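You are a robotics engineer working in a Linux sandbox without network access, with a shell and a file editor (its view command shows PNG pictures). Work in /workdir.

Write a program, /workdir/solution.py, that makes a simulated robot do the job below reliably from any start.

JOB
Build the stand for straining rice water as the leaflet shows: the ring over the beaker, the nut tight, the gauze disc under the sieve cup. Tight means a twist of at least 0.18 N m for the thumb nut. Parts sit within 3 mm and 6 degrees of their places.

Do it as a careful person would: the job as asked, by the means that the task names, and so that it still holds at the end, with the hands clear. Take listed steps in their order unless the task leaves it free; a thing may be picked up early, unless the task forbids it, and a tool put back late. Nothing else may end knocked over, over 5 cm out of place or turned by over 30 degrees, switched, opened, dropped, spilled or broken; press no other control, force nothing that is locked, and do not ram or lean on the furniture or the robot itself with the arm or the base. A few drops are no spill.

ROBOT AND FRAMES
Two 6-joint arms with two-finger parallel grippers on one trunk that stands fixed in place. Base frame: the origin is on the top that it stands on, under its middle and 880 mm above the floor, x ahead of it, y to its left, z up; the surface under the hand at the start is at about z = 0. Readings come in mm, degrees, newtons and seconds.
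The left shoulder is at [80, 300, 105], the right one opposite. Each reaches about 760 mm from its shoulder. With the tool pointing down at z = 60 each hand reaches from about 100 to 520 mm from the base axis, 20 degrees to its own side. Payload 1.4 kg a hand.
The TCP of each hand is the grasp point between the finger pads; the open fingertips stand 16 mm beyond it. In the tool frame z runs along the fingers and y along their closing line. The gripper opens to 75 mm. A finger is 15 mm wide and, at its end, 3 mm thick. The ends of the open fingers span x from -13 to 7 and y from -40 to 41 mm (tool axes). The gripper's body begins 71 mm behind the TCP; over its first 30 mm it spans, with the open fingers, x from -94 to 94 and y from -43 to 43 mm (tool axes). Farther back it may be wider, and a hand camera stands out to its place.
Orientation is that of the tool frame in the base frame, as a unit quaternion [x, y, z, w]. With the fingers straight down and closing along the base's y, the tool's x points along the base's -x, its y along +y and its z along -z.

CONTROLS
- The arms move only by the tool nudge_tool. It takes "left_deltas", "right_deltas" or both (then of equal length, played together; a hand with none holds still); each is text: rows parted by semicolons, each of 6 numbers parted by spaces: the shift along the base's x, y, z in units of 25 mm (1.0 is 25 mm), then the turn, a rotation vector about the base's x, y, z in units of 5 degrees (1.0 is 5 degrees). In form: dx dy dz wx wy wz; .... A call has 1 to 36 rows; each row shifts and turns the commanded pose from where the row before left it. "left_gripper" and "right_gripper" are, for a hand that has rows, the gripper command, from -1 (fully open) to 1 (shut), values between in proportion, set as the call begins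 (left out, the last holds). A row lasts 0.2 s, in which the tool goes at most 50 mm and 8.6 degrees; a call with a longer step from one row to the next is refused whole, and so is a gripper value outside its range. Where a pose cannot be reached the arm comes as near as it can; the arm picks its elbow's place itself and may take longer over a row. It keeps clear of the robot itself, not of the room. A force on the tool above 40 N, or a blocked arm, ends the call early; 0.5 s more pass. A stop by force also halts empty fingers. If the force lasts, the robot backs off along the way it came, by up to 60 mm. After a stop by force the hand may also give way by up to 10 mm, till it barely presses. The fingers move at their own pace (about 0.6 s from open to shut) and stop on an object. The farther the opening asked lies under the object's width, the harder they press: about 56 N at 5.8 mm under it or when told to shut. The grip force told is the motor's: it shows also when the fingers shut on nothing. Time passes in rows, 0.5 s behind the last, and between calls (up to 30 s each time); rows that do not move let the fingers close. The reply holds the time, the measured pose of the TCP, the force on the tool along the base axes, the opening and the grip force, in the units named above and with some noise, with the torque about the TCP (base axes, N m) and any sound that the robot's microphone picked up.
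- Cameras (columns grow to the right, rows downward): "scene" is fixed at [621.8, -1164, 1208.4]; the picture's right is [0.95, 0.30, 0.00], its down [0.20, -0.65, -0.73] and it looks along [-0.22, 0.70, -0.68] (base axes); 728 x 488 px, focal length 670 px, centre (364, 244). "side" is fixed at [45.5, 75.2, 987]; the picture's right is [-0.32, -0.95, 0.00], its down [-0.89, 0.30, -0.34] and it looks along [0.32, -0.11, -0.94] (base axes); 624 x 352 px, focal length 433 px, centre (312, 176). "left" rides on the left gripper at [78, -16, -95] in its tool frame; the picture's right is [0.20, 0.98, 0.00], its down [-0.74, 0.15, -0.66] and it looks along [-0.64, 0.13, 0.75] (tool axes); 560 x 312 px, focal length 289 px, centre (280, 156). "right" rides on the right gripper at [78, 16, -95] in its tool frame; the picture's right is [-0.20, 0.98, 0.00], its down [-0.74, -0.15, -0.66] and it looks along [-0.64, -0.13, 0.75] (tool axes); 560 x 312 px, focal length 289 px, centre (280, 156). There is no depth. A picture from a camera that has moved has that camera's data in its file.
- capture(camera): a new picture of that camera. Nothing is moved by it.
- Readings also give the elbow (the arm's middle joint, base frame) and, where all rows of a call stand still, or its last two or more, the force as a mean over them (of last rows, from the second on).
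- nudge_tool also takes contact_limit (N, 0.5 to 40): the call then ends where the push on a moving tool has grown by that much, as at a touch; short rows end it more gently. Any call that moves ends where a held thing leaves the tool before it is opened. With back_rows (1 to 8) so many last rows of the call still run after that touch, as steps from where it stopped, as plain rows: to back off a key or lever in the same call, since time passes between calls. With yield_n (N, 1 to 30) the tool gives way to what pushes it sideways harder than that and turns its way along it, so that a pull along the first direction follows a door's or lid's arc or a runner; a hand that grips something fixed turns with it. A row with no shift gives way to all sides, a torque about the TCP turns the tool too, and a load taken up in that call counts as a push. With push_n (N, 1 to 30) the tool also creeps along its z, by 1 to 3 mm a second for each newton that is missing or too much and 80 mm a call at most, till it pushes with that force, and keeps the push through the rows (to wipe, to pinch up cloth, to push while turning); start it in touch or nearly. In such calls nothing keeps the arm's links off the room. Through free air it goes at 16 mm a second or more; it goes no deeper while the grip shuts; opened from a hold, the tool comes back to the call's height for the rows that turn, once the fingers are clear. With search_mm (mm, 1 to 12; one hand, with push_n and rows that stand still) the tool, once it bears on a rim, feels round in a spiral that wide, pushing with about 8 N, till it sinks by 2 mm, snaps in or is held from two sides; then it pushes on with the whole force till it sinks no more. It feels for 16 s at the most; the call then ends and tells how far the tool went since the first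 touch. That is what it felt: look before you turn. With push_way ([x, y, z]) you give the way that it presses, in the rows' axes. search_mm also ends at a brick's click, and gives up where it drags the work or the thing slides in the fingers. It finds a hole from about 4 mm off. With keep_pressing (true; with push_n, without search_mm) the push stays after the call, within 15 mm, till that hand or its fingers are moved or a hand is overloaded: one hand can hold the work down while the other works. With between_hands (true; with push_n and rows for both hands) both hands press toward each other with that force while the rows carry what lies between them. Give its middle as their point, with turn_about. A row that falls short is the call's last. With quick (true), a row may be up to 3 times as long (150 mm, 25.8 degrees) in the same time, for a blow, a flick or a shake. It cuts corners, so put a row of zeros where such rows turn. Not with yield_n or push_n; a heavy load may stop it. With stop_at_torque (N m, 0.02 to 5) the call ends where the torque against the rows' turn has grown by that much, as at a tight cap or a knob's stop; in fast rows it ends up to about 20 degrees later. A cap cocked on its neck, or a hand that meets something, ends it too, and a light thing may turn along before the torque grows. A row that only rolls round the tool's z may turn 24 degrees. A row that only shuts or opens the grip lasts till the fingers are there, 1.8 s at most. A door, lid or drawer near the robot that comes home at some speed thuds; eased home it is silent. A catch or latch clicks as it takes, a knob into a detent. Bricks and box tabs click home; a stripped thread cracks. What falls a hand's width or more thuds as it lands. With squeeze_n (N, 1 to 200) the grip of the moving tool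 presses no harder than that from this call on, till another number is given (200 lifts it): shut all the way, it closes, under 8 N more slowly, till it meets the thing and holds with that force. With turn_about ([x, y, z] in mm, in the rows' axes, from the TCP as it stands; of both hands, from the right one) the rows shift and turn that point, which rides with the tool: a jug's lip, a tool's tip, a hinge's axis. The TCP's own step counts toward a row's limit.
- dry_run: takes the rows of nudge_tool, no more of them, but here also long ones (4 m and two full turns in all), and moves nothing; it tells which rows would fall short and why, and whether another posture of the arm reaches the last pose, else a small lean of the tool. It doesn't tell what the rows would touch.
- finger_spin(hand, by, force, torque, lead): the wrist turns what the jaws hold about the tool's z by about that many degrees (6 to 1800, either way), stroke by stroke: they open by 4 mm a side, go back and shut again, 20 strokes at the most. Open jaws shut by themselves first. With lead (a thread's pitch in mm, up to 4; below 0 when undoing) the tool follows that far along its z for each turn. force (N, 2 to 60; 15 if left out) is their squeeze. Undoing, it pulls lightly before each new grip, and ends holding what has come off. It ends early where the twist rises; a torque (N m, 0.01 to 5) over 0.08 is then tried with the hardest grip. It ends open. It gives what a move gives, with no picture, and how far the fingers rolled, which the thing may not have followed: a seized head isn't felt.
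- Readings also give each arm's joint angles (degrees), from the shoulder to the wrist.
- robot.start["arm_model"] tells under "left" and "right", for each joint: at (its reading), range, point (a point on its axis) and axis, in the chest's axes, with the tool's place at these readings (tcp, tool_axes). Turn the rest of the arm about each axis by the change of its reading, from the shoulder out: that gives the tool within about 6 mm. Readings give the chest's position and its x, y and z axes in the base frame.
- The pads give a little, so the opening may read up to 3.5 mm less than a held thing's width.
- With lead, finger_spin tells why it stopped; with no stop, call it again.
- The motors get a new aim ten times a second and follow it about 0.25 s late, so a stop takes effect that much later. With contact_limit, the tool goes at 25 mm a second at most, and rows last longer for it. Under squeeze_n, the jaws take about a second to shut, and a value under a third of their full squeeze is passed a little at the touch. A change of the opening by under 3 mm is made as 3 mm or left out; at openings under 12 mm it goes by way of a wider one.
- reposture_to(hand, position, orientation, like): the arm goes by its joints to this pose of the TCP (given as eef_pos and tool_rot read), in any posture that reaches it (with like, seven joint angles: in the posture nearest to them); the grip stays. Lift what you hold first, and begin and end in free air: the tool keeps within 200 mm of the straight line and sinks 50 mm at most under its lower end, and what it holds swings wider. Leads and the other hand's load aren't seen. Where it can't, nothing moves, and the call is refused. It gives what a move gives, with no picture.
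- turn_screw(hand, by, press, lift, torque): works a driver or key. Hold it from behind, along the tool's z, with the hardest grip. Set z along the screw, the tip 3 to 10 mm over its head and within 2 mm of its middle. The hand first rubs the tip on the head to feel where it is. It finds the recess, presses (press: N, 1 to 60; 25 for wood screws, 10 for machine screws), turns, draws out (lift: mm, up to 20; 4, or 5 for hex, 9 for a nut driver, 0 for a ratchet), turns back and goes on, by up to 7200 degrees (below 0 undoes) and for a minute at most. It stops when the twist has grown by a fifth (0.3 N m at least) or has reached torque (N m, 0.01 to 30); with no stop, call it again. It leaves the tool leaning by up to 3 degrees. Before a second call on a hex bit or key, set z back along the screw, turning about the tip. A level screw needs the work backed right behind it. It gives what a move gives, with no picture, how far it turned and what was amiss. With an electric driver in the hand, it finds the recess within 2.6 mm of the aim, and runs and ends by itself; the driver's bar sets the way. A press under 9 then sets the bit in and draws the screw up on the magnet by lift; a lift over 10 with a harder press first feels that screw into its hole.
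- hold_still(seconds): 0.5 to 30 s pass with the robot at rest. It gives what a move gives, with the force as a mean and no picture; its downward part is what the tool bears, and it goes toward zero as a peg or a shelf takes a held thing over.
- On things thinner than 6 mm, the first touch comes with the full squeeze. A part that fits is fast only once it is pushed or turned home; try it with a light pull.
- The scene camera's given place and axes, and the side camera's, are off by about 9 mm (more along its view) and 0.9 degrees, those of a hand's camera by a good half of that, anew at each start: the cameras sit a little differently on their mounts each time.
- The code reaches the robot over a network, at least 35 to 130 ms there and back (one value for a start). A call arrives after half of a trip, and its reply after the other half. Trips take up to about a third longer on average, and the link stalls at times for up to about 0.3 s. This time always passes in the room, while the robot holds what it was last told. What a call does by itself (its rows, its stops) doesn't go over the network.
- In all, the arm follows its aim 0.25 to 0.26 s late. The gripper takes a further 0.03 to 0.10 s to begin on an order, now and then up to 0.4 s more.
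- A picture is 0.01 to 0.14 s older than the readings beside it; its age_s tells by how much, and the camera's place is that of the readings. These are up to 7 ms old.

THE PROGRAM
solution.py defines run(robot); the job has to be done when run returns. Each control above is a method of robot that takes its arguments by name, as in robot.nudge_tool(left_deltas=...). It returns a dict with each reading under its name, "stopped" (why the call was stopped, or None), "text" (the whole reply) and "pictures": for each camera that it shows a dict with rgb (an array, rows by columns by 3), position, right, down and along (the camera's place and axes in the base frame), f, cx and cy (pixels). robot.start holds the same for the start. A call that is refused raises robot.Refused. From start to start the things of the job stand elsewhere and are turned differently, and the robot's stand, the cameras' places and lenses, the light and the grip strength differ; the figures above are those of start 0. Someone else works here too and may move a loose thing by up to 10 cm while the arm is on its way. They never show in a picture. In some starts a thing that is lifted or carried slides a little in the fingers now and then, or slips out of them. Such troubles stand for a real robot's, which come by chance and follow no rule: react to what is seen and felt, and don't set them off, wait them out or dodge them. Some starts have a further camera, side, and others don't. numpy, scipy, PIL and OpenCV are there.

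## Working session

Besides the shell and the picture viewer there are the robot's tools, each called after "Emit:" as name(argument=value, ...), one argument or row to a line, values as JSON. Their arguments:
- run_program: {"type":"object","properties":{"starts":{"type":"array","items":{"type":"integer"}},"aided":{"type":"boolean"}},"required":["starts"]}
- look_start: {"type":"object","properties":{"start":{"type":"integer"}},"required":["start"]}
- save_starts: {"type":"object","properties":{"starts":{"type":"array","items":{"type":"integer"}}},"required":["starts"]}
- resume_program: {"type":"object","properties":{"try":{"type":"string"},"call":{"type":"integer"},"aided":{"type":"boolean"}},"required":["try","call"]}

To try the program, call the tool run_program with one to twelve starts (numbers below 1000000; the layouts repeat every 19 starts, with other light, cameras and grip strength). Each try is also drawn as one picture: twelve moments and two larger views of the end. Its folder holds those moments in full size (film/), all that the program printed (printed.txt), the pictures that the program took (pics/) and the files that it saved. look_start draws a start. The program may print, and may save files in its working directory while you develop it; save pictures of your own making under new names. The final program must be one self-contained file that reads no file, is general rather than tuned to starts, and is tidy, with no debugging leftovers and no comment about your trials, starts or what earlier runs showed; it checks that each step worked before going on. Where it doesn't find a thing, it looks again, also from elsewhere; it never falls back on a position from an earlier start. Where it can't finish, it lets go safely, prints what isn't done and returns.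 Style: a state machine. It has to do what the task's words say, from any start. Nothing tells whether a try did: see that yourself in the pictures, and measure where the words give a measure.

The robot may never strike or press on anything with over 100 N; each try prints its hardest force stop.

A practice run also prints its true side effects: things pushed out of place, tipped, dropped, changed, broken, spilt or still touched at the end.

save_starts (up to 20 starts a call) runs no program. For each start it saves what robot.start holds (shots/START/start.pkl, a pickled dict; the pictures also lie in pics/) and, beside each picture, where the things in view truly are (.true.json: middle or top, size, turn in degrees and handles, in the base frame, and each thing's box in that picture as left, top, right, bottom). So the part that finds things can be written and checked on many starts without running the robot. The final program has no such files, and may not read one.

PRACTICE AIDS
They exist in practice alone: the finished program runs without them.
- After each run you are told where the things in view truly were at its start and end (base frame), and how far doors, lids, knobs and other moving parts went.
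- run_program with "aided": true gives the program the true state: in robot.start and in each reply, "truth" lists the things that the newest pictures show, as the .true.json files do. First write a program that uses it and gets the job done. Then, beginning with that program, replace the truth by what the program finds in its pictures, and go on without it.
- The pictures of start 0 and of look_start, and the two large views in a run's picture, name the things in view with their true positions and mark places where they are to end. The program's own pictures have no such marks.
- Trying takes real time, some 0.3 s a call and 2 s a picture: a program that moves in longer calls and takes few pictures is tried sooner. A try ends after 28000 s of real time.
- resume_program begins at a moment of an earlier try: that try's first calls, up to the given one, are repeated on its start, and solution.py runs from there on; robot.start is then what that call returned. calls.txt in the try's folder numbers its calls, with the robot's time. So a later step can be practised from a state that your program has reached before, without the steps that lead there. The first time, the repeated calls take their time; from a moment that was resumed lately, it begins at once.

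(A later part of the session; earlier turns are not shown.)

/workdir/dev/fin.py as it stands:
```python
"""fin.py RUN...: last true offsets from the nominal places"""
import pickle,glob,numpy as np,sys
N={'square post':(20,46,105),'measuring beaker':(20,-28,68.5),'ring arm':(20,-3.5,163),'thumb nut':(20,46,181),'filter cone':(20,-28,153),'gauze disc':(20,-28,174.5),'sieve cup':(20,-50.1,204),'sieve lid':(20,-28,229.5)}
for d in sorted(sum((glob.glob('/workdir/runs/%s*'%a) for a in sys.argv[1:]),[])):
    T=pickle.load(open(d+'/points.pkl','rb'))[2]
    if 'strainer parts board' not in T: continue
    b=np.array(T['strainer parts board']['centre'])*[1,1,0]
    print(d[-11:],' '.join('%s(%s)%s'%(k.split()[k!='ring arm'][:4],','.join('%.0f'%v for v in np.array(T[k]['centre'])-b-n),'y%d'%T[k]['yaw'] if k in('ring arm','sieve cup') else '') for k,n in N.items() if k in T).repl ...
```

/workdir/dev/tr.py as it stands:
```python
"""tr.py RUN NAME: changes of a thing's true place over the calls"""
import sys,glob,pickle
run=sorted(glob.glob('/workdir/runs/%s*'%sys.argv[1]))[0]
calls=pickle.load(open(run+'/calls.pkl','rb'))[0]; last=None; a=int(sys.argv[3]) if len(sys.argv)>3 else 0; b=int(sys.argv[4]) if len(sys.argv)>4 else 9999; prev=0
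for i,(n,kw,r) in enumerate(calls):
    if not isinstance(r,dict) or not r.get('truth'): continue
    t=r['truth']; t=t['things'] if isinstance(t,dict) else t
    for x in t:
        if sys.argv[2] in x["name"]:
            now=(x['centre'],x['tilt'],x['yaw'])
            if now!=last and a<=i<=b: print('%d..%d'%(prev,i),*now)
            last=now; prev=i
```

Emit:
run_program(
  starts=[55,59,60,61,62,63,64,65,66,67],
  aided=true,
)

```text
start 55: the program ran to its end; ended at 1281 s after 704 calls; force stops 0; side effects: none; picture: runs/032_start55/film.png
truly, at the start (base frame, mm): square post middle [503.0, 35.0, 91.0], turned -90.0 degrees; measuring beaker middle [280.0, 150.0, 55.0], turned -90.0 degrees; ring arm middle [285.0, -5.0, 30.0], turned -90.0 degrees; filter cone middle [490.0, 150.0, 60.0], turned -90.0 degrees; gauze disc middle [382.0, 150.0, 21.0], turned -90.0 degrees; sieve cup middle [415.0, -157.0, 29.0], turned 0.0 degrees; sieve lid middle [247.0, -136.0, 28.0], turned 103.0 degrees; thumb nut middle [519.0, -86.0, 20.0], turned 48.0 degrees; saucepan middle [353.0, -321.0, 42.0], turned -175.0 degrees; kitchen scale middle [290.0, 315.0, 9.0], turned -88.0 degrees; kitchen scale tare button middle [206.0, 257.0, 19.0], slid to -0.0 (shut 0.0, open 2.0); steel bowl middle [325.0, -565.0, 26.0], turned -90.0 degrees; stand foot middle [405.0, -5.0, 40.0], turned -90.0 degrees; strainer parts board middle [385.0, -5.0, 35.0], turned -90.0 degrees; funnel middle [615.0, -550.0, 41.0], turned -50.0 degrees; steel tumbler middle [485.0, -635.0, 48.0], turned -90.0 degrees
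truly, at the end (base frame, mm): square post middle [406.0, 41.0, 105.0], turned -90.0 degrees; measuring beaker middle [405.0, -33.0, 69.0], turned -88.0 degrees; ring arm middle [405.0, -9.0, 162.0], turned -91.0 degrees; filter cone middle [404.0, -34.0, 152.0], turned -108.0 degrees; gauze disc middle [405.0, -34.0, 174.0], turned -88.0 degrees; sieve cup middle [404.0, -56.0, 203.0], turned -90.0 degrees; sieve lid middle [405.0, -34.0, 229.0], turned 118.0 degrees; thumb nut middle [406.0, 40.0, 181.0], turned 35.0 degrees; kitchen scale tare button middle [206.0, 257.0, 19.0], slid to -0.0 (shut 0.0, open 2.0); kitchen scale middle [290.0, 315.0, 9.0], turned -88.0 degrees; saucepan middle [353.0, -321.0, 42.0], turned -175.0 degrees; steel bowl middle [325.0, -565.0, 26.0], turned -90.0 degrees; plastic jar middle [455.0, 488.0, 309.0], turned -90.0 degrees; stand foot middle [405.0, -4.0, 40.0], turned -90.0 degrees; strainer middle [303.0, -722.0, 20.0], turned -170.0 degrees; strainer parts board middle [385.0, -5.0, 35.0], turned -90.0 degrees
truly, parts that move: kitchen scale tare button slides from 0 (shut) to 2 (open) mm: -0 at the start, -0 to -0 on the way, -0 at the end
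The stand is built.
calls 705 pictures 131 cpu 194

start 59: the program ran to its end; ended at 1376 s after 805 calls; force stops 0; side effects: none; picture: runs/032_start59/film.png
truly, at the start (base frame, mm): square post middle [453.0, -15.0, 91.0], turned -90.0 degrees; measuring beaker middle [242.0, 79.0, 55.0], turned 61.0 degrees; ring arm middle [235.0, -55.0, 30.0], turned -90.0 degrees; filter cone middle [440.0, 100.0, 60.0], turned -90.0 degrees; gauze disc middle [332.0, 100.0, 21.0], turned -90.0 degrees; sieve cup middle [365.0, -207.0, 29.0], turned 0.0 degrees; sieve lid middle [212.0, -202.0, 28.0], turned 7.0 degrees; thumb nut middle [480.0, -155.0, 20.0], turned 62.0 degrees; saucepan middle [303.0, -371.0, 42.0], turned -175.0 degrees; kitchen scale middle [240.0, 265.0, 9.0], turned -88.0 degrees; kitchen scale tare button middle [156.0, 207.0, 19.0], slid to -0.0 (shut 0.0, open 2.0); stand foot middle [355.0, -55.0, 40.0], turned -90.0 degrees; strainer parts board middle [335.0, -55.0, 35.0], turned -90.0 degrees; plastic jar middle [405.0, 438.0, 309.0], turned -90.0 degrees; strainer leaflet middle [616.0, -80.0, 133.0], turned -91.0 degrees; jar lid middle [405.0, 438.0, 372.0], turned -90.0 degrees
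truly, at the end (base frame, mm): square post middle [356.0, -10.0, 105.0], turned -91.0 degrees; measuring beaker middle [354.0, -82.0, 69.0], turned 55.0 degrees; ring arm middle [355.0, -60.0, 162.0], turned -91.0 degrees; filter cone middle [354.0, -84.0, 152.0], turned -90.0 degrees; gauze disc middle [354.0, -84.0, 174.0], turned -92.0 degrees; sieve cup middle [355.0, -106.0, 203.0], turned -89.0 degrees; sieve lid middle [356.0, -84.0, 229.0], turned 1.0 degrees; thumb nut middle [356.0, -11.0, 181.0], turned 66.0 degrees; kitchen scale middle [240.0, 265.0, 9.0], turned -88.0 degrees; kitchen scale tare button middle [156.0, 207.0, 19.0], slid to -0.0 (shut 0.0, open 2.0); saucepan middle [303.0, -371.0, 42.0], turned -175.0 degrees; plastic jar middle [405.0, 438.0, 309.0], turned -90.0 degrees; steel bowl middle [275.0, -615.0, 26.0], turned -90.0 degrees; jar lid middle [405.0, 438.0, 372.0], turned -90.0 degrees; stand foot middle [355.0, -55.0, 40.0], turned -91.0 degrees; strainer parts board middle [335.0, -55.0, 35.0], turned -90.0 degrees
truly, parts that move: kitchen scale tare button slides from 0 (shut) to 2 (open) mm: -0 at the start, -0 to -0 on the way, -0 at the end; top drawer unit drawer slides from 0 (shut) to 475 (open) mm: 0 at the start, 0 to 0 on the way, 0 at the end
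lid: stopped in row 12 (left hand): the held thing left the tool; the commanded pose is now the measured one
The stand is built.
calls 806 pictures 156 cpu 198

start 60: the program ran to its end; ended at 1157 s after 649 calls; force stops 0; side effects: none; picture: runs/032_start60/film.png
truly, at the start (base frame, mm): square post middle [503.0, 35.0, 91.0], turned -90.0 degrees; measuring beaker middle [262.0, 125.0, 55.0], turned 94.0 degrees; ring arm middle [285.0, -5.0, 30.0], turned -90.0 degrees; filter cone middle [490.0, 150.0, 60.0], turned -90.0 degrees; gauze disc middle [373.0, 131.0, 21.0], turned -153.0 degrees; sieve cup middle [415.0, -157.0, 29.0], turned 0.0 degrees; sieve lid middle [222.0, -155.0, 24.0], turned 170.0 degrees; thumb nut middle [378.0, 204.0, 20.0], turned 176.0 degrees; saucepan middle [353.0, -321.0, 42.0], turned -175.0 degrees; kitchen scale middle [290.0, 315.0, 9.0], turned -88.0 degrees; kitchen scale tare button middle [206.0, 257.0, 19.0], slid to -0.0 (shut 0.0, open 2.0); plastic jar middle [455.0, 488.0, 309.0], turned -90.0 degrees; stand foot middle [405.0, -5.0, 40.0], turned -90.0 degrees; strainer parts board middle [385.0, -5.0, 35.0], turned -90.0 degrees; funnel middle [615.0, -550.0, 41.0], turned -50.0 degrees; steel tumbler middle [485.0, -635.0, 48.0], turned -90.0 degrees
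truly, at the end (base frame, mm): square post middle [405.0, 40.0, 105.0], turned -90.0 degrees; measuring beaker middle [404.0, -33.0, 69.0], turned 93.0 degrees; ring arm middle [405.0, -10.0, 162.0], turned -90.0 degrees; filter cone middle [405.0, -34.0, 152.0], turned -101.0 degrees; gauze disc middle [405.0, -34.0, 174.0], turned -153.0 degrees; sieve cup middle [404.0, -56.0, 203.0], turned -92.0 degrees; sieve lid middle [405.0, -34.0, 229.0], turned -144.0 degrees; thumb nut middle [405.0, 39.0, 181.0], turned 160.0 degrees; kitchen scale tare button middle [206.0, 257.0, 19.0], slid to -0.0 (shut 0.0, open 2.0); kitchen scale middle [290.0, 315.0, 9.0], turned -88.0 degrees; saucepan middle [353.0, -321.0, 42.0], turned -175.0 degrees; steel bowl middle [325.0, -565.0, 26.0], turned -90.0 degrees; plastic jar middle [455.0, 488.0, 309.0], turned -90.0 degrees; stand foot middle [405.0, -5.0, 40.0], turned -90.0 degrees; strainer parts board middle [385.0, -5.0, 35.0], turned -90.0 degrees; strainer middle [303.0, -722.0, 20.0], turned -170.0 degrees
truly, parts that move: kitchen scale tare button slides from 0 (shut) to 2 (open) mm: -0 at the start, -0 to -0 on the way, -0 at the end
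The stand is built.
calls 650 pictures 123 cpu 162

start 61: the program ran to its end; ended at 1369 s after 778 calls; force stops 0; side effects: none; picture: runs/032_start61/film.png
truly, at the start (base frame, mm): square post middle [503.0, 35.0, 91.0], turned -90.0 degrees; measuring beaker middle [155.0, 100.0, 27.0], turned 101.0 degrees; ring arm middle [285.0, -5.0, 30.0], turned -90.0 degrees; filter cone middle [490.0, 150.0, 60.0], turned -90.0 degrees; gauze disc middle [382.0, 150.0, 21.0], turned -90.0 degrees; sieve cup middle [415.0, -157.0, 29.0], turned 0.0 degrees; sieve lid middle [269.0, -151.0, 28.0], turned -54.0 degrees; thumb nut middle [533.0, -104.0, 20.0], turned -168.0 degrees; saucepan middle [353.0, -321.0, 42.0], turned -175.0 degrees; kitchen scale middle [290.0, 315.0, 9.0], turned -88.0 degrees; kitchen scale tare button middle [206.0, 257.0, 19.0], slid to -0.0 (shut 0.0, open 2.0); plastic jar middle [455.0, 488.0, 309.0], turned -90.0 degrees; steel bowl middle [325.0, -565.0, 26.0], turned -90.0 degrees; stand foot middle [405.0, -5.0, 40.0], turned -90.0 degrees; strainer parts board middle [385.0, -5.0, 35.0], turned -90.0 degrees; jar lid middle [455.0, 488.0, 372.0], turned -90.0 degrees
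truly, at the end (base frame, mm): square post middle [406.0, 40.0, 105.0], turned -90.0 degrees; measuring beaker middle [406.0, -32.0, 69.0], turned -45.0 degrees; ring arm middle [405.0, -10.0, 162.0], turned -91.0 degrees; filter cone middle [405.0, -34.0, 152.0], turned -104.0 degrees; gauze disc middle [405.0, -34.0, 174.0], turned -93.0 degrees; sieve cup middle [405.0, -56.0, 203.0], turned -89.0 degrees; sieve lid middle [404.0, -33.0, 229.0], turned -37.0 degrees; thumb nut middle [406.0, 39.0, 181.0], turned -179.0 degrees; kitchen scale tare button middle [206.0, 257.0, 19.0], slid to -0.0 (shut 0.0, open 2.0); kitchen scale middle [290.0, 315.0, 9.0], turned -88.0 degrees; saucepan middle [353.0, -321.0, 42.0], turned -175.0 degrees; steel bowl middle [325.0, -565.0, 26.0], turned -90.0 degrees; plastic jar middle [455.0, 488.0, 309.0], turned -90.0 degrees; jar lid middle [455.0, 488.0, 372.0], turned -90.0 degrees; top drawer unit drawer middle [152.0, -525.0, -125.0], slid to 0.0 (shut 0.0, open 475.0); stand foot middle [405.0, -5.0, 40.0], turned -90.0 degrees
truly, parts that move: kitchen scale tare button slides from 0 (shut) to 2 (open) mm: -0 at the start, -0 to -0 on the way, -0 at the end; top drawer unit drawer slides from 0 (shut) to 475 (open) mm: 0 at the start, 0 to 0 on the way, 0 at the end
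The stand is built.
calls 779 pictures 139 cpu 221

start 62: the program ran to its end; ended at 1499 s after 746 calls; force stops 0; side effects: none; picture: runs/032_start62/film.png
truly, at the start (base frame, mm): square post middle [503.0, 85.0, 91.0], turned -90.0 degrees; measuring beaker middle [239.0, 193.0, 55.0], turned 38.0 degrees; ring arm middle [285.0, 45.0, 30.0], turned -90.0 degrees; filter cone middle [490.0, 200.0, 60.0], turned -90.0 degrees; gauze disc middle [374.0, 239.0, 21.0], turned 93.0 degrees; sieve cup middle [415.0, -107.0, 29.0], turned 0.0 degrees; sieve lid middle [248.0, -104.0, 28.0], turned -90.0 degrees; thumb nut middle [525.0, -44.0, 20.0], turned -62.0 degrees; saucepan middle [353.0, -271.0, 42.0], turned -175.0 degrees; kitchen scale middle [290.0, 365.0, 9.0], turned -88.0 degrees; kitchen scale tare button middle [206.0, 307.0, 19.0], slid to -0.0 (shut 0.0, open 2.0); steel bowl middle [325.0, -515.0, 26.0], turned -90.0 degrees; stand foot middle [405.0, 45.0, 40.0], turned -90.0 degrees; strainer parts board middle [385.0, 45.0, 35.0], turned -90.0 degrees; funnel middle [615.0, -500.0, 41.0], turned -50.0 degrees; plastic jar middle [455.0, 538.0, 309.0], turned -90.0 degrees
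truly, at the end (base frame, mm): square post middle [406.0, 90.0, 105.0], turned -90.0 degrees; measuring beaker middle [405.0, 17.0, 69.0], turned 39.0 degrees; ring arm middle [405.0, 40.0, 162.0], turned -91.0 degrees; filter cone middle [404.0, 15.0, 152.0], turned -91.0 degrees; gauze disc middle [404.0, 16.0, 174.0], turned 123.0 degrees; sieve cup middle [403.0, -8.0, 203.0], turned -88.0 degrees; sieve lid middle [402.0, 13.0, 229.0], turned -88.0 degrees; thumb nut middle [406.0, 89.0, 181.0], turned -47.0 degrees; kitchen scale tare button middle [206.0, 307.0, 19.0], slid to -0.0 (shut 0.0, open 2.0); kitchen scale middle [290.0, 365.0, 9.0], turned -88.0 degrees; steel bowl middle [325.0, -515.0, 26.0], turned -90.0 degrees; saucepan middle [353.0, -271.0, 42.0], turned -175.0 degrees; plastic jar middle [455.0, 538.0, 309.0], turned -90.0 degrees; jar lid middle [455.0, 538.0, 372.0], turned -90.0 degrees; strainer middle [303.0, -672.0, 20.0], turned -170.0 degrees; steel tumbler middle [485.0, -585.0, 48.0], turned -90.0 degrees
truly, parts that move: kitchen scale tare button slides from 0 (shut) to 2 (open) mm: -0 at the start, -0 to -0 on the way, -0 at the end
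nut: stopped in row 6 (left hand): the held thing left the tool; the commanded pose is now the measured one
The stand is built.
calls 747 pictures 151 cpu 278

start 63: the program ran to its end; ended at 1289 s after 725 calls; force stops 0; side effects: none; picture: runs/032_start63/film.png
truly, at the start (base frame, mm): square post middle [503.0, 35.0, 91.0], turned -90.0 degrees; measuring beaker middle [260.0, 138.0, 55.0], turned 158.0 degrees; ring arm middle [285.0, -5.0, 30.0], turned -90.0 degrees; filter cone middle [490.0, 150.0, 60.0], turned -90.0 degrees; gauze disc middle [386.0, 133.0, 21.0], turned -54.0 degrees; sieve cup middle [415.0, -157.0, 29.0], turned 0.0 degrees; sieve lid middle [285.0, -157.0, 28.0], turned -90.0 degrees; thumb nut middle [524.0, -59.0, 20.0], turned -45.0 degrees; saucepan middle [353.0, -321.0, 42.0], turned -175.0 degrees; kitchen scale middle [290.0, 315.0, 9.0], turned -88.0 degrees; kitchen scale tare button middle [206.0, 257.0, 19.0], slid to -0.0 (shut 0.0, open 2.0); stand foot middle [405.0, -5.0, 40.0], turned -90.0 degrees; strainer parts board middle [385.0, -5.0, 35.0], turned -90.0 degrees; strainer leaflet middle [664.0, 85.0, 133.0], turned -92.0 degrees; steel tumbler middle [485.0, -635.0, 48.0], turned -90.0 degrees
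truly, at the end (base frame, mm): square post middle [406.0, 40.0, 105.0], turned -90.0 degrees; measuring beaker middle [405.0, -34.0, 69.0], turned 158.0 degrees; ring arm middle [405.0, -10.0, 162.0], turned -91.0 degrees; filter cone middle [404.0, -34.0, 152.0], turned -106.0 degrees; gauze disc middle [405.0, -34.0, 174.0], turned -56.0 degrees; sieve cup middle [404.0, -56.0, 203.0], turned -90.0 degrees; sieve lid middle [405.0, -34.0, 229.0], turned -90.0 degrees; thumb nut middle [406.0, 39.0, 181.0], turned -62.0 degrees; kitchen scale tare button middle [206.0, 257.0, 19.0], slid to -0.0 (shut 0.0, open 2.0); kitchen scale middle [290.0, 315.0, 9.0], turned -88.0 degrees; saucepan middle [353.0, -321.0, 42.0], turned -175.0 degrees; steel bowl middle [325.0, -565.0, 26.0], turned -90.0 degrees; plastic jar middle [455.0, 488.0, 309.0], turned -90.0 degrees; stand foot middle [405.0, -5.0, 40.0], turned -90.0 degrees; strainer parts board middle [385.0, -5.0, 35.0], turned -90.0 degrees; strainer middle [303.0, -722.0, 20.0], turned -170.0 degrees
truly, parts that move: kitchen scale tare button slides from 0 (shut) to 2 (open) mm: -0 at the start, -0 to -0 on the way, -0 at the end
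The stand is built.
calls 726 pictures 144 cpu 198

start 64: the program ran to its end; ended at 1282 s after 498 calls; force stops 0; side effects: none; picture: runs/032_start64/film.png
truly, at the start (base frame, mm): square post middle [453.0, -15.0, 91.0], turned -90.0 degrees; measuring beaker middle [195.0, 102.0, 55.0], turned 70.0 degrees; ring arm middle [235.0, -55.0, 30.0], turned -90.0 degrees; filter cone middle [440.0, 100.0, 60.0], turned -90.0 degrees; gauze disc middle [328.0, 135.0, 21.0], turned 88.0 degrees; sieve cup middle [365.0, -207.0, 29.0], turned 0.0 degrees; sieve lid middle [235.0, -207.0, 28.0], turned -90.0 degrees; thumb nut middle [460.0, -187.0, 20.0], turned 90.0 degrees; saucepan middle [303.0, -371.0, 42.0], turned -175.0 degrees; kitchen scale middle [240.0, 265.0, 9.0], turned -88.0 degrees; kitchen scale tare button middle [156.0, 207.0, 19.0], slid to -0.0 (shut 0.0, open 2.0); stand foot middle [355.0, -55.0, 40.0], turned -90.0 degrees; strainer parts board middle [335.0, -55.0, 35.0], turned -90.0 degrees; plastic jar middle [405.0, 438.0, 309.0], turned -90.0 degrees; strainer leaflet middle [631.0, 49.0, 133.0], turned -88.0 degrees; jar lid middle [405.0, 438.0, 372.0], turned -90.0 degrees
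truly, at the end (base frame, mm): square post middle [355.0, -10.0, 105.0], turned -90.0 degrees; measuring beaker middle [354.0, -84.0, 69.0], turned 87.0 degrees; ring arm middle [355.0, -60.0, 162.0], turned -90.0 degrees; filter cone middle [440.0, 100.0, 60.0], turned -90.0 degrees; gauze disc middle [328.0, 135.0, 21.0], turned 88.0 degrees; sieve cup middle [414.0, -186.0, 29.0], turned -6.0 degrees; sieve lid middle [235.0, -207.0, 28.0], turned -90.0 degrees; thumb nut middle [461.0, -188.0, 20.0], turned 92.0 degrees; kitchen scale middle [240.0, 265.0, 9.0], turned -88.0 degrees; kitchen scale tare button middle [156.0, 207.0, 19.0], slid to -0.0 (shut 0.0, open 2.0); plastic jar middle [405.0, 438.0, 309.0], turned -90.0 degrees; jar lid middle [405.0, 438.0, 372.0], turned -90.0 degrees; stand foot middle [355.0, -55.0, 40.0], turned -90.0 degrees; strainer parts board middle [335.0, -55.0, 35.0], turned -90.0 degrees
truly, parts that move: kitchen scale tare button slides from 0 (shut) to 2 (open) mm: -0 at the start, -0 to -0 on the way, -0 at the end
ring: stopped in row 8 (left hand): the held thing left the tool; the commanded pose is now the measured one
nut: not found
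nut: missed
nut: not found
Not done: nut, cone, disc, cup, lid
calls 499 pictures 110 cpu 348

start 65: the program ran to its end; ended at 695 s after 298 calls; force stops 0; side effects: none; picture: runs/032_start65/film.png
truly, at the start (base frame, mm): square post middle [503.0, 35.0, 91.0], turned -90.0 degrees; measuring beaker middle [279.0, 115.0, 55.0], turned -96.0 degrees; ring arm middle [285.0, -5.0, 30.0], turned -90.0 degrees; filter cone middle [490.0, 150.0, 60.0], turned -90.0 degrees; gauze disc middle [382.0, 150.0, 21.0], turned -90.0 degrees; sieve cup middle [415.0, -157.0, 29.0], turned 0.0 degrees; sieve lid middle [224.0, -153.0, 25.0], turned 39.0 degrees; thumb nut middle [532.0, -87.0, 20.0], turned 70.0 degrees; saucepan middle [353.0, -321.0, 42.0], turned -175.0 degrees; kitchen scale middle [290.0, 315.0, 9.0], turned -88.0 degrees; kitchen scale tare button middle [206.0, 257.0, 19.0], slid to -0.0 (shut 0.0, open 2.0); plastic jar middle [455.0, 488.0, 309.0], turned -90.0 degrees; steel bowl middle [325.0, -565.0, 26.0], turned -90.0 degrees; stand foot middle [405.0, -5.0, 40.0], turned -90.0 degrees; strainer parts board middle [385.0, -5.0, 35.0], turned -90.0 degrees; jar lid middle [455.0, 488.0, 372.0], turned -90.0 degrees
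truly, at the end (base frame, mm): square post middle [405.0, 40.0, 105.0], turned -90.0 degrees; measuring beaker middle [405.0, -33.0, 69.0], turned -98.0 degrees; ring arm middle [405.0, -10.0, 162.0], turned -90.0 degrees; filter cone middle [490.0, 150.0, 60.0], turned -90.0 degrees; gauze disc middle [382.0, 150.0, 21.0], turned -90.0 degrees; sieve cup middle [417.0, -159.0, 29.0], turned -11.0 degrees; sieve lid middle [224.0, -153.0, 25.0], turned 39.0 degrees; thumb nut middle [348.0, -72.0, 27.0], turned -119.0 degrees; stand foot middle [405.0, -5.0, 40.0], turned -90.0 degrees; strainer parts board middle [385.0, -5.0, 35.0], turned -90.0 degrees; saucepan middle [353.0, -321.0, 42.0], turned -175.0 degrees; strainer leaflet middle [665.0, -5.0, 133.0], turned -90.0 degrees; steel bowl middle [325.0, -565.0, 26.0], turned -90.0 degrees; kitchen scale tare button middle [206.0, 257.0, 19.0], slid to -0.0 (shut 0.0, open 2.0); kitchen scale middle [290.0, 315.0, 9.0], turned -88.0 degrees; top drawer unit drawer middle [152.0, -525.0, -125.0], slid to 0.0 (shut 0.0, open 475.0)
truly, parts that move: kitchen scale tare button slides from 0 (shut) to 2 (open) mm: -0 at the start, -0 to -0 on the way, -0 at the end; top drawer unit drawer slides from 0 (shut) to 475 (open) mm: 0 at the start, 0 to 0 on the way, 0 at the end
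nut: stopped in row 8 (left hand): the held thing left the tool; the commanded pose is now the measured one
nut: the right arm is held up
nut: no way to grip and place it
nut: no way to grip and place it
nut: no way to grip and place it
nut: no way to grip and place it
nut: no way to grip and place it
nut: no way to grip and place it
nut: no way to grip and place it
nut: no way to grip and place it
nut: no way to grip and place it
Not done: nut, cone, disc, cup, lid
calls 299 pictures 77 cpu 247

start 66: the program ran to its end; ended at 1189 s after 635 calls; force stops 0; side effects: none; picture: runs/032_start66/film.png
truly, at the start (base frame, mm): square post middle [453.0, 35.0, 91.0], turned -90.0 degrees; measuring beaker middle [194.0, 144.0, 55.0], turned -18.0 degrees; ring arm middle [235.0, -5.0, 30.0], turned -90.0 degrees; filter cone middle [440.0, 150.0, 60.0], turned -90.0 degrees; gauze disc middle [332.0, 150.0, 21.0], turned -90.0 degrees; sieve cup middle [365.0, -157.0, 29.0], turned 0.0 degrees; sieve lid middle [179.0, -134.0, 26.0], turned -93.0 degrees; thumb nut middle [460.0, -78.0, 20.0], turned 14.0 degrees; saucepan middle [303.0, -321.0, 42.0], turned -175.0 degrees; kitchen scale middle [240.0, 315.0, 9.0], turned -88.0 degrees; kitchen scale tare button middle [156.0, 257.0, 19.0], slid to -0.0 (shut 0.0, open 2.0); plastic jar middle [405.0, 488.0, 309.0], turned -90.0 degrees; stand foot middle [355.0, -5.0, 40.0], turned -90.0 degrees; funnel middle [565.0, -550.0, 41.0], turned -50.0 degrees; strainer parts board middle [335.0, -5.0, 35.0], turned -90.0 degrees; steel bowl middle [275.0, -565.0, 26.0], turned -90.0 degrees
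truly, at the end (base frame, mm): square post middle [356.0, 40.0, 105.0], turned -90.0 degrees; measuring beaker middle [355.0, -34.0, 69.0], turned -16.0 degrees; ring arm middle [355.0, -10.0, 162.0], turned -91.0 degrees; filter cone middle [354.0, -34.0, 152.0], turned -91.0 degrees; gauze disc middle [355.0, -35.0, 174.0], turned -87.0 degrees; sieve cup middle [355.0, -57.0, 203.0], turned -91.0 degrees; sieve lid middle [355.0, -35.0, 229.0], turned -48.0 degrees; thumb nut middle [356.0, 39.0, 181.0], turned 8.0 degrees; kitchen scale middle [240.0, 315.0, 9.0], turned -88.0 degrees; kitchen scale tare button middle [156.0, 257.0, 19.0], slid to -0.0 (shut 0.0, open 2.0); saucepan middle [303.0, -321.0, 42.0], turned -175.0 degrees; steel bowl middle [275.0, -565.0, 26.0], turned -90.0 degrees; plastic jar middle [405.0, 488.0, 309.0], turned -90.0 degrees; jar lid middle [405.0, 488.0, 372.0], turned -90.0 degrees; top drawer unit drawer middle [102.0, -525.0, -125.0], slid to 0.0 (shut 0.0, open 475.0); stand foot middle [355.0, -5.0, 40.0], turned -90.0 degrees
truly, parts that move: kitchen scale tare button slides from 0 (shut) to 2 (open) mm: -0 at the start, -0 to -0 on the way, -0 at the end; top drawer unit drawer slides from 0 (shut) to 475 (open) mm: 0 at the start, 0 to 0 on the way, 0 at the end
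The stand is built.
calls 636 pictures 126 cpu 181

start 67: the program ran to its end; ended at 1155 s after 624 calls; force stops 0; side effects: none; picture: runs/032_start67/film.png
truly, at the start (base frame, mm): square post middle [453.0, 35.0, 91.0], turned -90.0 degrees; measuring beaker middle [211.0, 153.0, 55.0], turned -90.0 degrees; ring arm middle [235.0, -5.0, 30.0], turned -90.0 degrees; filter cone middle [440.0, 150.0, 60.0], turned -90.0 degrees; gauze disc middle [325.0, 177.0, 21.0], turned 138.0 degrees; sieve cup middle [412.0, -158.0, 29.0], turned -172.0 degrees; sieve lid middle [235.0, -157.0, 28.0], turned -90.0 degrees; thumb nut middle [446.0, -78.0, 20.0], turned -7.0 degrees; saucepan middle [303.0, -321.0, 42.0], turned -175.0 degrees; kitchen scale middle [240.0, 315.0, 9.0], turned -88.0 degrees; kitchen scale tare button middle [156.0, 257.0, 19.0], slid to -0.0 (shut 0.0, open 2.0); plastic jar middle [405.0, 488.0, 309.0], turned -90.0 degrees; stand foot middle [355.0, -5.0, 40.0], turned -90.0 degrees; funnel middle [565.0, -550.0, 41.0], turned -50.0 degrees; steel bowl middle [275.0, -565.0, 26.0], turned -90.0 degrees; strainer parts board middle [335.0, -5.0, 35.0], turned -90.0 degrees
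truly, at the end (base frame, mm): square post middle [355.0, 40.0, 105.0], turned -90.0 degrees; measuring beaker middle [354.0, -34.0, 69.0], turned -89.0 degrees; ring arm middle [355.0, -10.0, 162.0], turned -91.0 degrees; filter cone middle [354.0, -34.0, 152.0], turned -106.0 degrees; gauze disc middle [354.0, -33.0, 174.0], turned 140.0 degrees; sieve cup middle [353.0, -56.0, 203.0], turned -90.0 degrees; sieve lid middle [354.0, -33.0, 229.0], turned -87.0 degrees; thumb nut middle [355.0, 39.0, 181.0], turned -12.0 degrees; kitchen scale middle [240.0, 315.0, 9.0], turned -88.0 degrees; kitchen scale tare button middle [156.0, 257.0, 19.0], slid to -0.0 (shut 0.0, open 2.0); saucepan middle [303.0, -321.0, 42.0], turned -175.0 degrees; steel bowl middle [275.0, -565.0, 26.0], turned -90.0 degrees; plastic jar middle [405.0, 488.0, 309.0], turned -90.0 degrees; jar lid middle [405.0, 488.0, 372.0], turned -90.0 degrees; stand foot middle [355.0, -5.0, 40.0], turned -90.0 degrees; strainer parts board middle [335.0, -5.0, 35.0], turned -90.0 degrees
truly, parts that move: kitchen scale tare button slides from 0 (shut) to 2 (open) mm: -0 at the start, -0 to -0 on the way, -0 at the end
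The stand is built.
calls 625 pictures 125 cpu 161
```

```bash
cd /workdir; python3 dev/fin.py 032; ./S 032 | grep -A1 "start64\|start65" | cut -c1-700; python3 dev/tr.py 032_start64 'sieve cup'; python3 dev/tr.py 032_start64 'thumb nut'; python3 dev/tr.py 032_start65 'thumb nut'; python3 dev/tr.py 032_start65 'sieve cup'
```

```text
032_start55 post(1,0,0) beak(0,0,0) ring(0,0,-1)y-91 nut(1,-1,0) cone(-1,-1,-1) disc(0,-1,0) cup(-1,-1,-1)y-90 lid(0,-1,0)
032_start59 post(1,-1,0) beak(-1,1,0) ring(0,-2,-1)y-91 nut(1,-2,0) cone(-1,-1,-1) disc(-1,-1,0) cup(0,-1,-1)y-89 lid(1,-1,0)
032_start60 post(0,-1,0) beak(-1,0,0) ring(0,-2,-1)y-90 nut(0,-2,0) cone(0,-1,-1) disc(0,-1,0) cup(-1,-1,-1)y-92 lid(0,-1,0)
032_start61 post(1,-1,0) beak(1,1,0) ring(0,-2,-1)y-91 nut(1,-2,0) cone(0,-1,-1) disc(0,-1,0) cup(0,-1,-1)y-89 lid(-1,0,0)
032_start62 post(1,-1,0) beak(0,0,0) ring(0,-2,-1)y-91 nut(1,-2,0) cone(-1,-2,-1) disc(-1,-1,0) cup(-2,-3,-1)y-88 lid(-3,-4,0)
032_start63 post(1,-1,0) beak(0,-1,0) ring(0,-2,-1)y-91 nut(1,-2,0) cone(-1,-1,-1) disc(0,-1,0) cup(-1,-1,-1)y-90 lid(0,-1,0)
032_start64 post(0,-1,0) beak(-1,-1,0) ring(0,-2,-1)y-90 nut(106,-179,-161) cone(85,183,-93) disc(-27,218,-154) cup(59,-81,-175)y-6 lid(-120,-124,-202)
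032_start65 post(0,-1,0) beak(0,0,0) ring(0,-2,-1)y-90 nut(-57,-113,-154) cone(85,183,-93) disc(-23,183,-154) cup(12,-104,-175)y-11 lid(-181,-120,-204)
032_start66 post(1,-1,0) beak(0,-1,0) ring(0,-2,-1)y-91 nut(1,-2,0) cone(-1,-1,-1) disc(0,-2,0) cup(0,-2,-1)y-91 lid(0,-2,0)
032_start67 post(0,-1,0) beak(-1,-1,0) ring(0,-2,-1)y-91 nut(0,-2,0) cone(-1,-1,-1) disc(-1,0,0) cup(-2,-1,-1)y-90 lid(-1,0,0)
# 032_start64 ring: stopped in row 8 (left hand): the held thing left the tool; the commanded pose is now the measured one | nut: not found | nut: missed | nut: not found | Not done: nut, cone, disc, cup, lid | calls 499 pictures 110 cpu 348
   51 post[0.1 0.2 0.1 0.7]; 97 beaker[0.8 0.5 0.1 0]; 116 STOPPED stopped in row 8 (left hand): the held thing left the tool; the commanded pose is now the measured one; 117 RECOVER; 121 SEEK; 156 SET_DOWN; 221 ring[0.4 0.1 1.1 0.5]; 231 SEEK; 334 RECOVER; 334 SEEK; 383 RECOVER; 387 SEEK; 494 ABANDON
# 032_start65 nut: stopped in row 8 (left hand): the held thing left the tool; the commanded pose is now the measured one | nut: the right arm is held up | nut: no way to grip and place it | nut: no way to grip and place it | nut: no way to grip and place it | nut: no way to grip and place it | nut: no way to grip and place it | nut: no way to grip and place it | nut: no way to grip and place it | nut: no way to grip and place it | nut: no way to grip and place it | Not done: nut, cone, disc, cup, lid | calls 299 pictures 77 cpu 247
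   56 post[0.3 0.1 0.2 0.2]; 100 beaker[0.7 0.5 0.2 0]; 159 ring[0.9 0.1 1.8 0.9]; 185 SET_DOWN; 217 STOPPED stopped in row 8 (left hand): the held thing left the tool; the commanded pose is now the measured one; 218 RECOVER; 222 SEEK; 263 RECOVER; 285 RECOVER; 286 RECOVER; 287 RECOVER; 288 RECOVER; 289 RECOVER; 290 RECOVER; 291 RECOVER; 292 RECOVER; 293 ABANDON; 294 STOPPED stopped in row 10 (left hand): the force on the tool changed by as much as was asked; the commanded pose now
0..0 [365.0, -207.0, 29.0] 0 0.0
229..230 [413.0, -186.0, 29.0] 0 0.0
362..363 [415.0, -186.0, 30.0] 7 0.0
369..370 [415.0, -186.0, 30.0] 6 0.0
372..373 [416.0, -187.0, 30.0] 7 -2.0
374..375 [417.0, -187.0, 30.0] 7 -3.0
376..377 [418.0, -187.0, 29.0] 7 -3.0
377..378 [418.0, -187.0, 30.0] 8 -3.0
378..379 [418.0, -187.0, 30.0] 7 -2.0
379..380 [418.0, -187.0, 29.0] 7 -2.0
380..381 [418.0, -187.0, 30.0] 7 -2.0
382..383 [426.0, -184.0, 29.0] 0 -3.0
383..384 [414.0, -186.0, 29.0] 0 -6.0
0..0 [460.0, -187.0, 20.0] 0 90.0
20..21 [460.0, -187.0, 20.0] 0 91.0
164..165 [460.0, -187.0, 20.0] 0 90.0
372..373 [460.0, -187.0, 20.0] 1 90.0
374..375 [461.0, -187.0, 21.0] 5 90.0
375..376 [461.0, -187.0, 21.0] 7 90.0
377..378 [461.0, -188.0, 21.0] 7 90.0
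379..380 [461.0, -188.0, 21.0] 7 91.0
382..383 [461.0, -188.0, 20.0] 0 92.0
0..0 [532.0, -87.0, 20.0] 0 70.0
44..45 [532.0, -87.0, 20.0] 0 69.0
90..91 [532.0, -87.0, 20.0] 0 70.0
180..181 [531.0, -86.0, 20.0] 0 71.0
181..182 [530.0, -87.0, 43.0] 0 71.0
183..184 [530.0, -86.0, 43.0] 0 71.0
184..185 [315.0, -107.0, 49.0] 0 74.0
187..188 [316.0, -104.0, 27.0] 0 74.0
188..189 [316.0, -104.0, 24.0] 0 74.0
189..190 [315.0, -105.0, 20.0] 1 74.0
192..193 [315.0, -105.0, 20.0] 0 74.0
212..213 [315.0, -104.0, 20.0] 0 74.0
213..214 [314.0, -103.0, 46.0] 0 74.0
215..216 [314.0, -104.0, 48.0] 0 74.0
216..217 [349.0, -86.0, 27.0] 145 -159.0
260..261 [347.0, -75.0, 27.0] 144 -125.0
261..262 [347.0, -74.0, 27.0] 144 -121.0
283..284 [347.0, -72.0, 49.0] 144 -121.0
284..285 [346.0, -72.0, 49.0] 144 -121.0
285..286 [347.0, -72.0, 50.0] 144 -121.0
286..287 [347.0, -72.0, 51.0] 144 -121.0
287..288 [348.0, -73.0, 52.0] 144 -120.0
288..289 [348.0, -73.0, 53.0] 144 -120.0
289..290 [348.0, -73.0, 54.0] 144 -120.0
290..291 [348.0, -73.0, 55.0] 144 -120.0
291..292 [348.0, -72.0, 55.0] 144 -120.0
292..293 [348.0, -72.0, 56.0] 144 -120.0
293..294 [348.0, -72.0, 27.0] 142 -119.0
0..0 [415.0, -157.0, 29.0] 0 0.0
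260..261 [416.0, -160.0, 33.0] 6 -5.0
261..262 [425.0, -165.0, 31.0] 23 -16.0
262..263 [425.0, -164.0, 32.0] 23 -15.0
263..264 [425.0, -164.0, 32.0] 24 -15.0
264..265 [417.0, -159.0, 29.0] 0 -11.0
```

View /workdir/runs/032_start64/film.png

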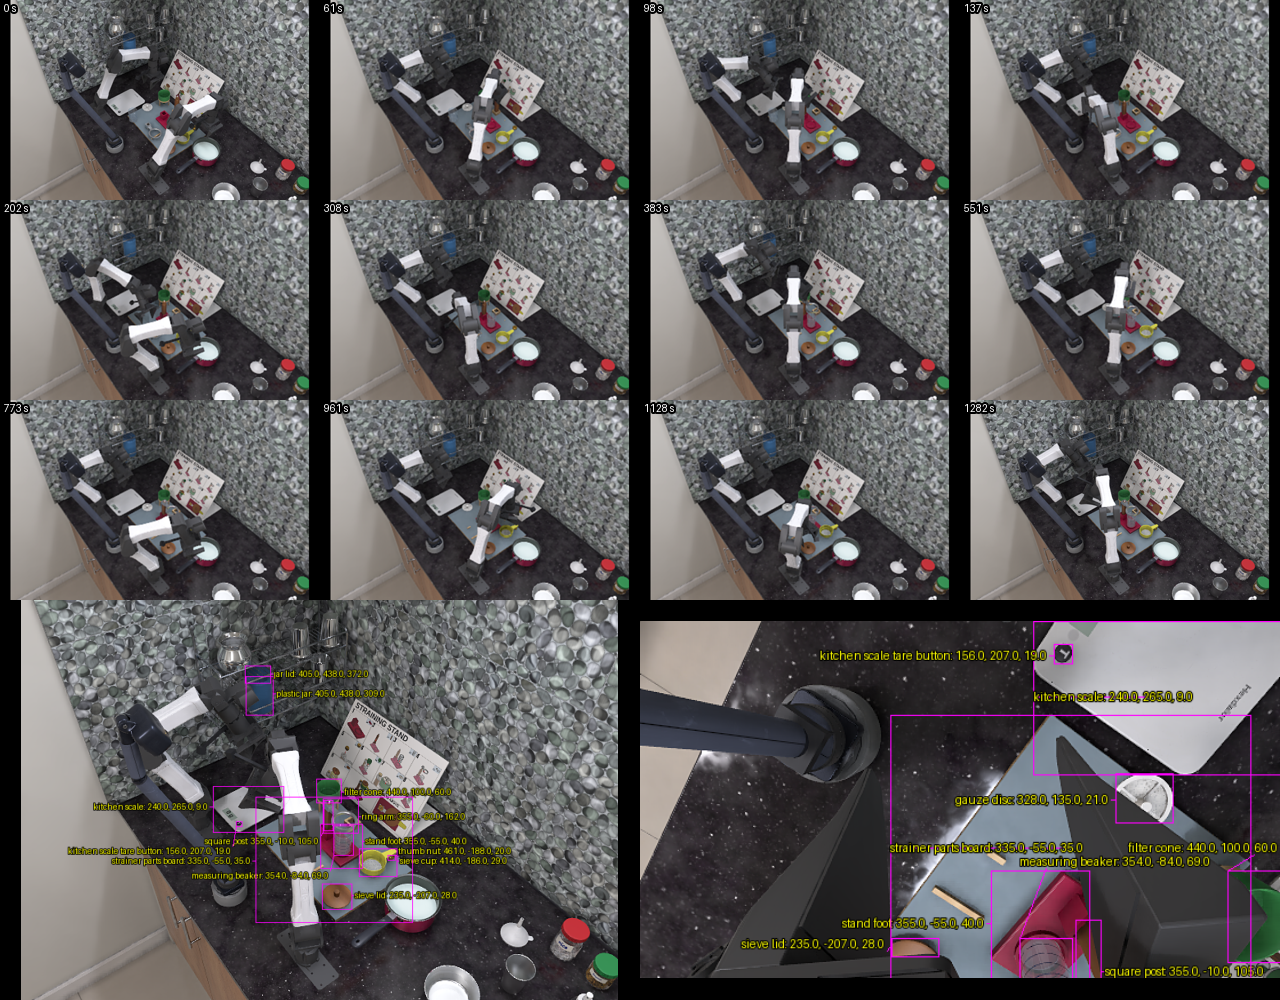

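```bash
cd /workdir && sed -n 250,427p src/45_eyes.py
```

```text
            scores = self.standing_out(maps, part, T, spots)
            return scores.max(), spots[np.argmax(scores)], T

        for rest in (*part.rests, *part.upsets) if len(spots) else ():
            found = []
            for top in sorted((best(T, spots) for T in part.leanings(rest)), key=lambda guess: -guess[0])[:12]:
                for size in (12, 6):
                    steps = top[1] * [1, 1, 0] + size * grid((-.6, -.3, 0, .3, .6), (-.6, -.3, 0, .3, .6), [0])
                    leans = part.grounded(turn(size * np.vstack([np.eye(3), -np.eye(3), 0 * Z])) @ axes(top[2]))
                    top = max((best(T, steps) for T in leans), key=lambda guess: guess[0])
                found.append((top[0], pose(top[1]) @ top[2]))
            guesses += foremost(found, 8)
        return guesses

    @staticmethod
    def coverage(maps, spots, points):
        hits, seen = 0, len(points) / 4
        points = spots[:, None] + points
        for view, tint, depth in maps:
            pixels = view.pixels(points)
            visible = view.holds(pixels) & (view.sample(depth, pixels) > view.local(points)[..., 2] - 10)
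            hits, seen = hits + (view.sample(tint, pixels) * visible).sum(1), seen + visible.sum(1)
        return hits / seen

    def rate(self, hands, name):
        """Fits a part and tells how sure that is; from 1 on it counts as seen."""
        match, share = self.fit(hands, [name]), self.agreement(hands, name)
        least = {'pale': (.3, .25), 'line': (.245, .25), 'gold': (.3, .3)}.get(PARTS[name].colour, (.33, .5))
        return 0 if share is None else min(match / least[0], 1.5 * share / least[1]) * min(share / least[1], 1)

    def afloat(self, name):
        """Whether nothing would bear a part that lay as it is believed to."""
        points = place(self.belief.pose(name), PARTS[name].mesh.corners)
        gaps = [solid.distance(place(inverse(self.belief.pose(other)), points)).min()
                for other, thing in THINGS.items() if other != name and other in self.belief for solid in thing.bulk]
        return name not in self.belief.holders and min(points[:, 2].min(), *gaps) > 5

    def adopt(self, hands, name, trials, least=1):
        """Tries poses for a part, each with a spread and a favour, and keeps the one that explains most, if any fits."""
        belief, top = self.belief, 0
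        before = best = belief.save()
        for T, spread, favour in trials:
            belief.restore(before)
            belief.reset(name, T, spread)
            rating = self.rate(hands, name)
            if rating > max(least / favour, min(least, 1)):
                length = sum(len(slopes) for _, _, slopes in self.measure(hands, [name], 4))
                score = rating * length ** .6 * favour * (1 if tilt(T) < 45 else .87) * (1 - .3 * self.afloat(name))
                if score > top:
                    top, best = score, belief.save()
        belief.restore(best)
        return best is not before

    def search(self, hands, name, near=None, hints=(), least=1, leaning=False):
        """Looks for a part all over the pictures, or near a point; if asked, also leaning on something.

        Hints are poses to try as well, the likeliest first.
        """
        part = PARTS[name]
        trials = [(T, [3, 3, 6, 6, 6, 8], 1.1) for T in hints[:1]] + [(T, [5, 5, 5, 7, 7, 8], .95) for T in hints[1:]]
        trials += [(part.home, [1.5, 1.5, .5, 1, 1, 3], 1.3)] * (part.home is not None)
        for rank, T in enumerate(self.guesses(hands, name, near)):
            trials.append((T, [4, 4, .4, .4, .4, 8], 1))
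            if hints and rank < 3:
                trials.append((raised(T, 4), [4, 4, 4, 12, 12, 8], .8))
            middle = place(T, part.mesh.centre)
            if tilt(T) < 45 and over_board(middle, part.mesh.radius) and not over_board(middle, -15):
                outward = np.sign(middle) * np.eye(3)[np.argmax(abs(middle[:2]) - BOARD_HALF)]
                overhanging = pose((*origin(T)[:2], BOARD_TOP), turn(15 * np.cross(Z, outward)) @ axes(T))
                trials.append((overhanging, [6, 6, 5, 8, 8, 8], .9))
        if leaning:
            trials += [(T, [6, 6, 6, 9, 9, 9], .92) for T in self.tumbles(hands, name, near)]
        found = self.adopt(hands, name, trials, least)
        if found and leaning:       # it may as well lie the other way round, or farther along its axis
            T, middle = self.belief.pose(name), part.mesh.centre[2] * Z
            others = T @ pose(middle, turn(180 * np.array([0 * Z, X, Y]))) @ pose(-middle)
            others = others[:, None] @ pose(np.outer([0, -.4, -.2, .2, .4], middle))
            self.adopt(hands, name, [(T, [3, 3, 3, 4, 4, 4], 1 if i < 5 else .9)
                                     for i, T in enumerate(others.reshape(-1, 4, 4))], least)
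        if found:
            self.belief.values[name] = part.rolled(self.belief.values[name])
        if found and name == 'cup':
            self.find_handle(hands)
        return found

    def doubt(self, hands, name):
        """Tries whether a part is better explained by lying in another way."""
        before, T = self.belief.save(), self.belief.pose(name)
        self.search(hands, name, origin(T), [T], 1.25)
        if tilt(inverse(T) @ self.belief.pose(name)) < 10:
            self.belief.restore(before)

    def handle_areas(self, hands, angles):
        """For each turn of the cup, how much more yellow than other colours its handle would cover, in square mm."""
        T, areas = self.belief.pose('cup'), np.zeros(len(angles))
        handles = place(T @ yawed(angles), CUP_HANDLE.reshape(-1, 3))
        for view in map(self.view, hands):
            body = cv2.dilate(np.float32(view.depth_map([(CUP_BODY, T)]) < FAR), np.ones((5, 5)))
            votes = (2 * view.tint('yellow') - 1) * (1 - body)
            others = cv2.erode(view.depth_map(self.bodies('cup', *FIXTURES)), np.ones((5, 5)))
            for i, (pixels, depths) in enumerate(zip(view.pixels(handles), view.local(handles)[..., 2])):
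                if depths.min() > 20:
                    outline = cv2.convexHull(np.int32(pixels * 16))
                    covered = cv2.fillConvexPoly(np.zeros(votes.shape, np.uint8), outline, 1, shift=4) > 0
                    areas[i] += votes[covered & (others > depths.max())].sum() * (depths.mean() / view.focal) ** 2
        return areas

    def find_handle(self, hands):
        """Turns the cup's model to where its handle is; a small turn has to suit both the colour and the outline."""
        belief, angles = self.belief, wrap(np.arange(0, 360, 1.5))
        areas = self.handle_areas(hands, angles)
        gains = areas - areas[0] - np.where(abs(angles) < 15, 25, 350)
        if gains.max() > 0:
            before, angle = belief.save(), angles[np.argmax(gains)]
            needed = 1.03 * self.fit(hands, ['cup']) if abs(angle) < 15 else 0
            belief.restore(before)
            belief.values['cup'] = belief.values['cup'] @ yawed(angle)
            belief.widen('cup', 2 * np.r_[0, 0, 0, belief.values['cup'][:3, 2]])
            if self.fit(hands, ['cup']) < needed:
                belief.restore(before)

    def track(self, hands, name, spreads):
        """Follows a known part, trying ever wider spreads; the belief changes only where it is seen."""
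        belief, top = self.belief, .75
        before = best = belief.save()
        for spread in spreads:
            belief.restore(before)
            belief.widen(name, spread)
            rating = self.rate(hands, name)
            if rating > top:
                top, best = rating * 1.15, belief.save()
            if rating > 1.3:
                break
        belief.restore(best)
        return best is not before

    def follow(self, hands, name):
        """Finds a known part again: near where it was, or else farther off or swung round between the pads."""
        if name not in self.belief.holders:
            return (self.track(hands, name, ([.7, .7, .2, .3, .3, 1], [3, 3, 2, 3, 3, 5]))
                    or self.search(hands, name, origin(self.belief.pose(name))))
        swings = pose(10 * Z, turn(np.outer([-45, -30, -15, 15, 30, 45], Y))) @ pose(-10 * Z)
        return (self.track(hands, name, ([.4, .4, .4, .7, .7, .7], [3, 1, 3, 3, 8, 3], [8, 2, 8, 6, 20, 6]))
                or self.adopt(hands, name, [(T, [6, 2, 6, 4, 8, 4], 1) for T in swings @ self.belief.values[name]]))

    def register(self, hand):
        """Fits a camera to all that stands free; where that goes badly, it tries with more doubt of the arm."""
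        belief = self.belief
        names = [name for name in THINGS if name in belief and name not in belief.holders]
        before = belief.save()
        match = self.fit([hand], names)
        if match < .4:
            first = belief.save()
            belief.restore(before)
            belief.widen((hand, 'offset'), [.7, .5, .7, 1, 1, 1])
            if self.fit([hand], names, 60) < max(match + .1, .33):
                belief.restore(first)

    def look(self, hands, focus=None):
        """Takes pictures and updates the cameras and the parts.

        Tells whether the part in focus is seen, or None if its place is hidden.
        """
        belief = self.belief
        free = [name for name in PARTS if name in belief and name in self.loose and name not in belief.holders]
        for name in free:
            belief.widen(name, [.2, .2, .05, .05, .05, .3])
        for hand in hands:
            self.capture(hand)
            self.register(hand)
        for name in free:
            share = self.agreement(hands, name, .6)
            if name != focus and share is not None and share < .1:
                self.search(hands, name, origin(belief.pose(name)), least=1.4)
        seen = self.follow(hands, focus) if focus in belief and self.agreement(hands, focus) is not None else None
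        if 'cup' in belief and (self.agreement(hands, 'cup') or 0) > .5:
            self.find_handle(hands)
        return seen
```

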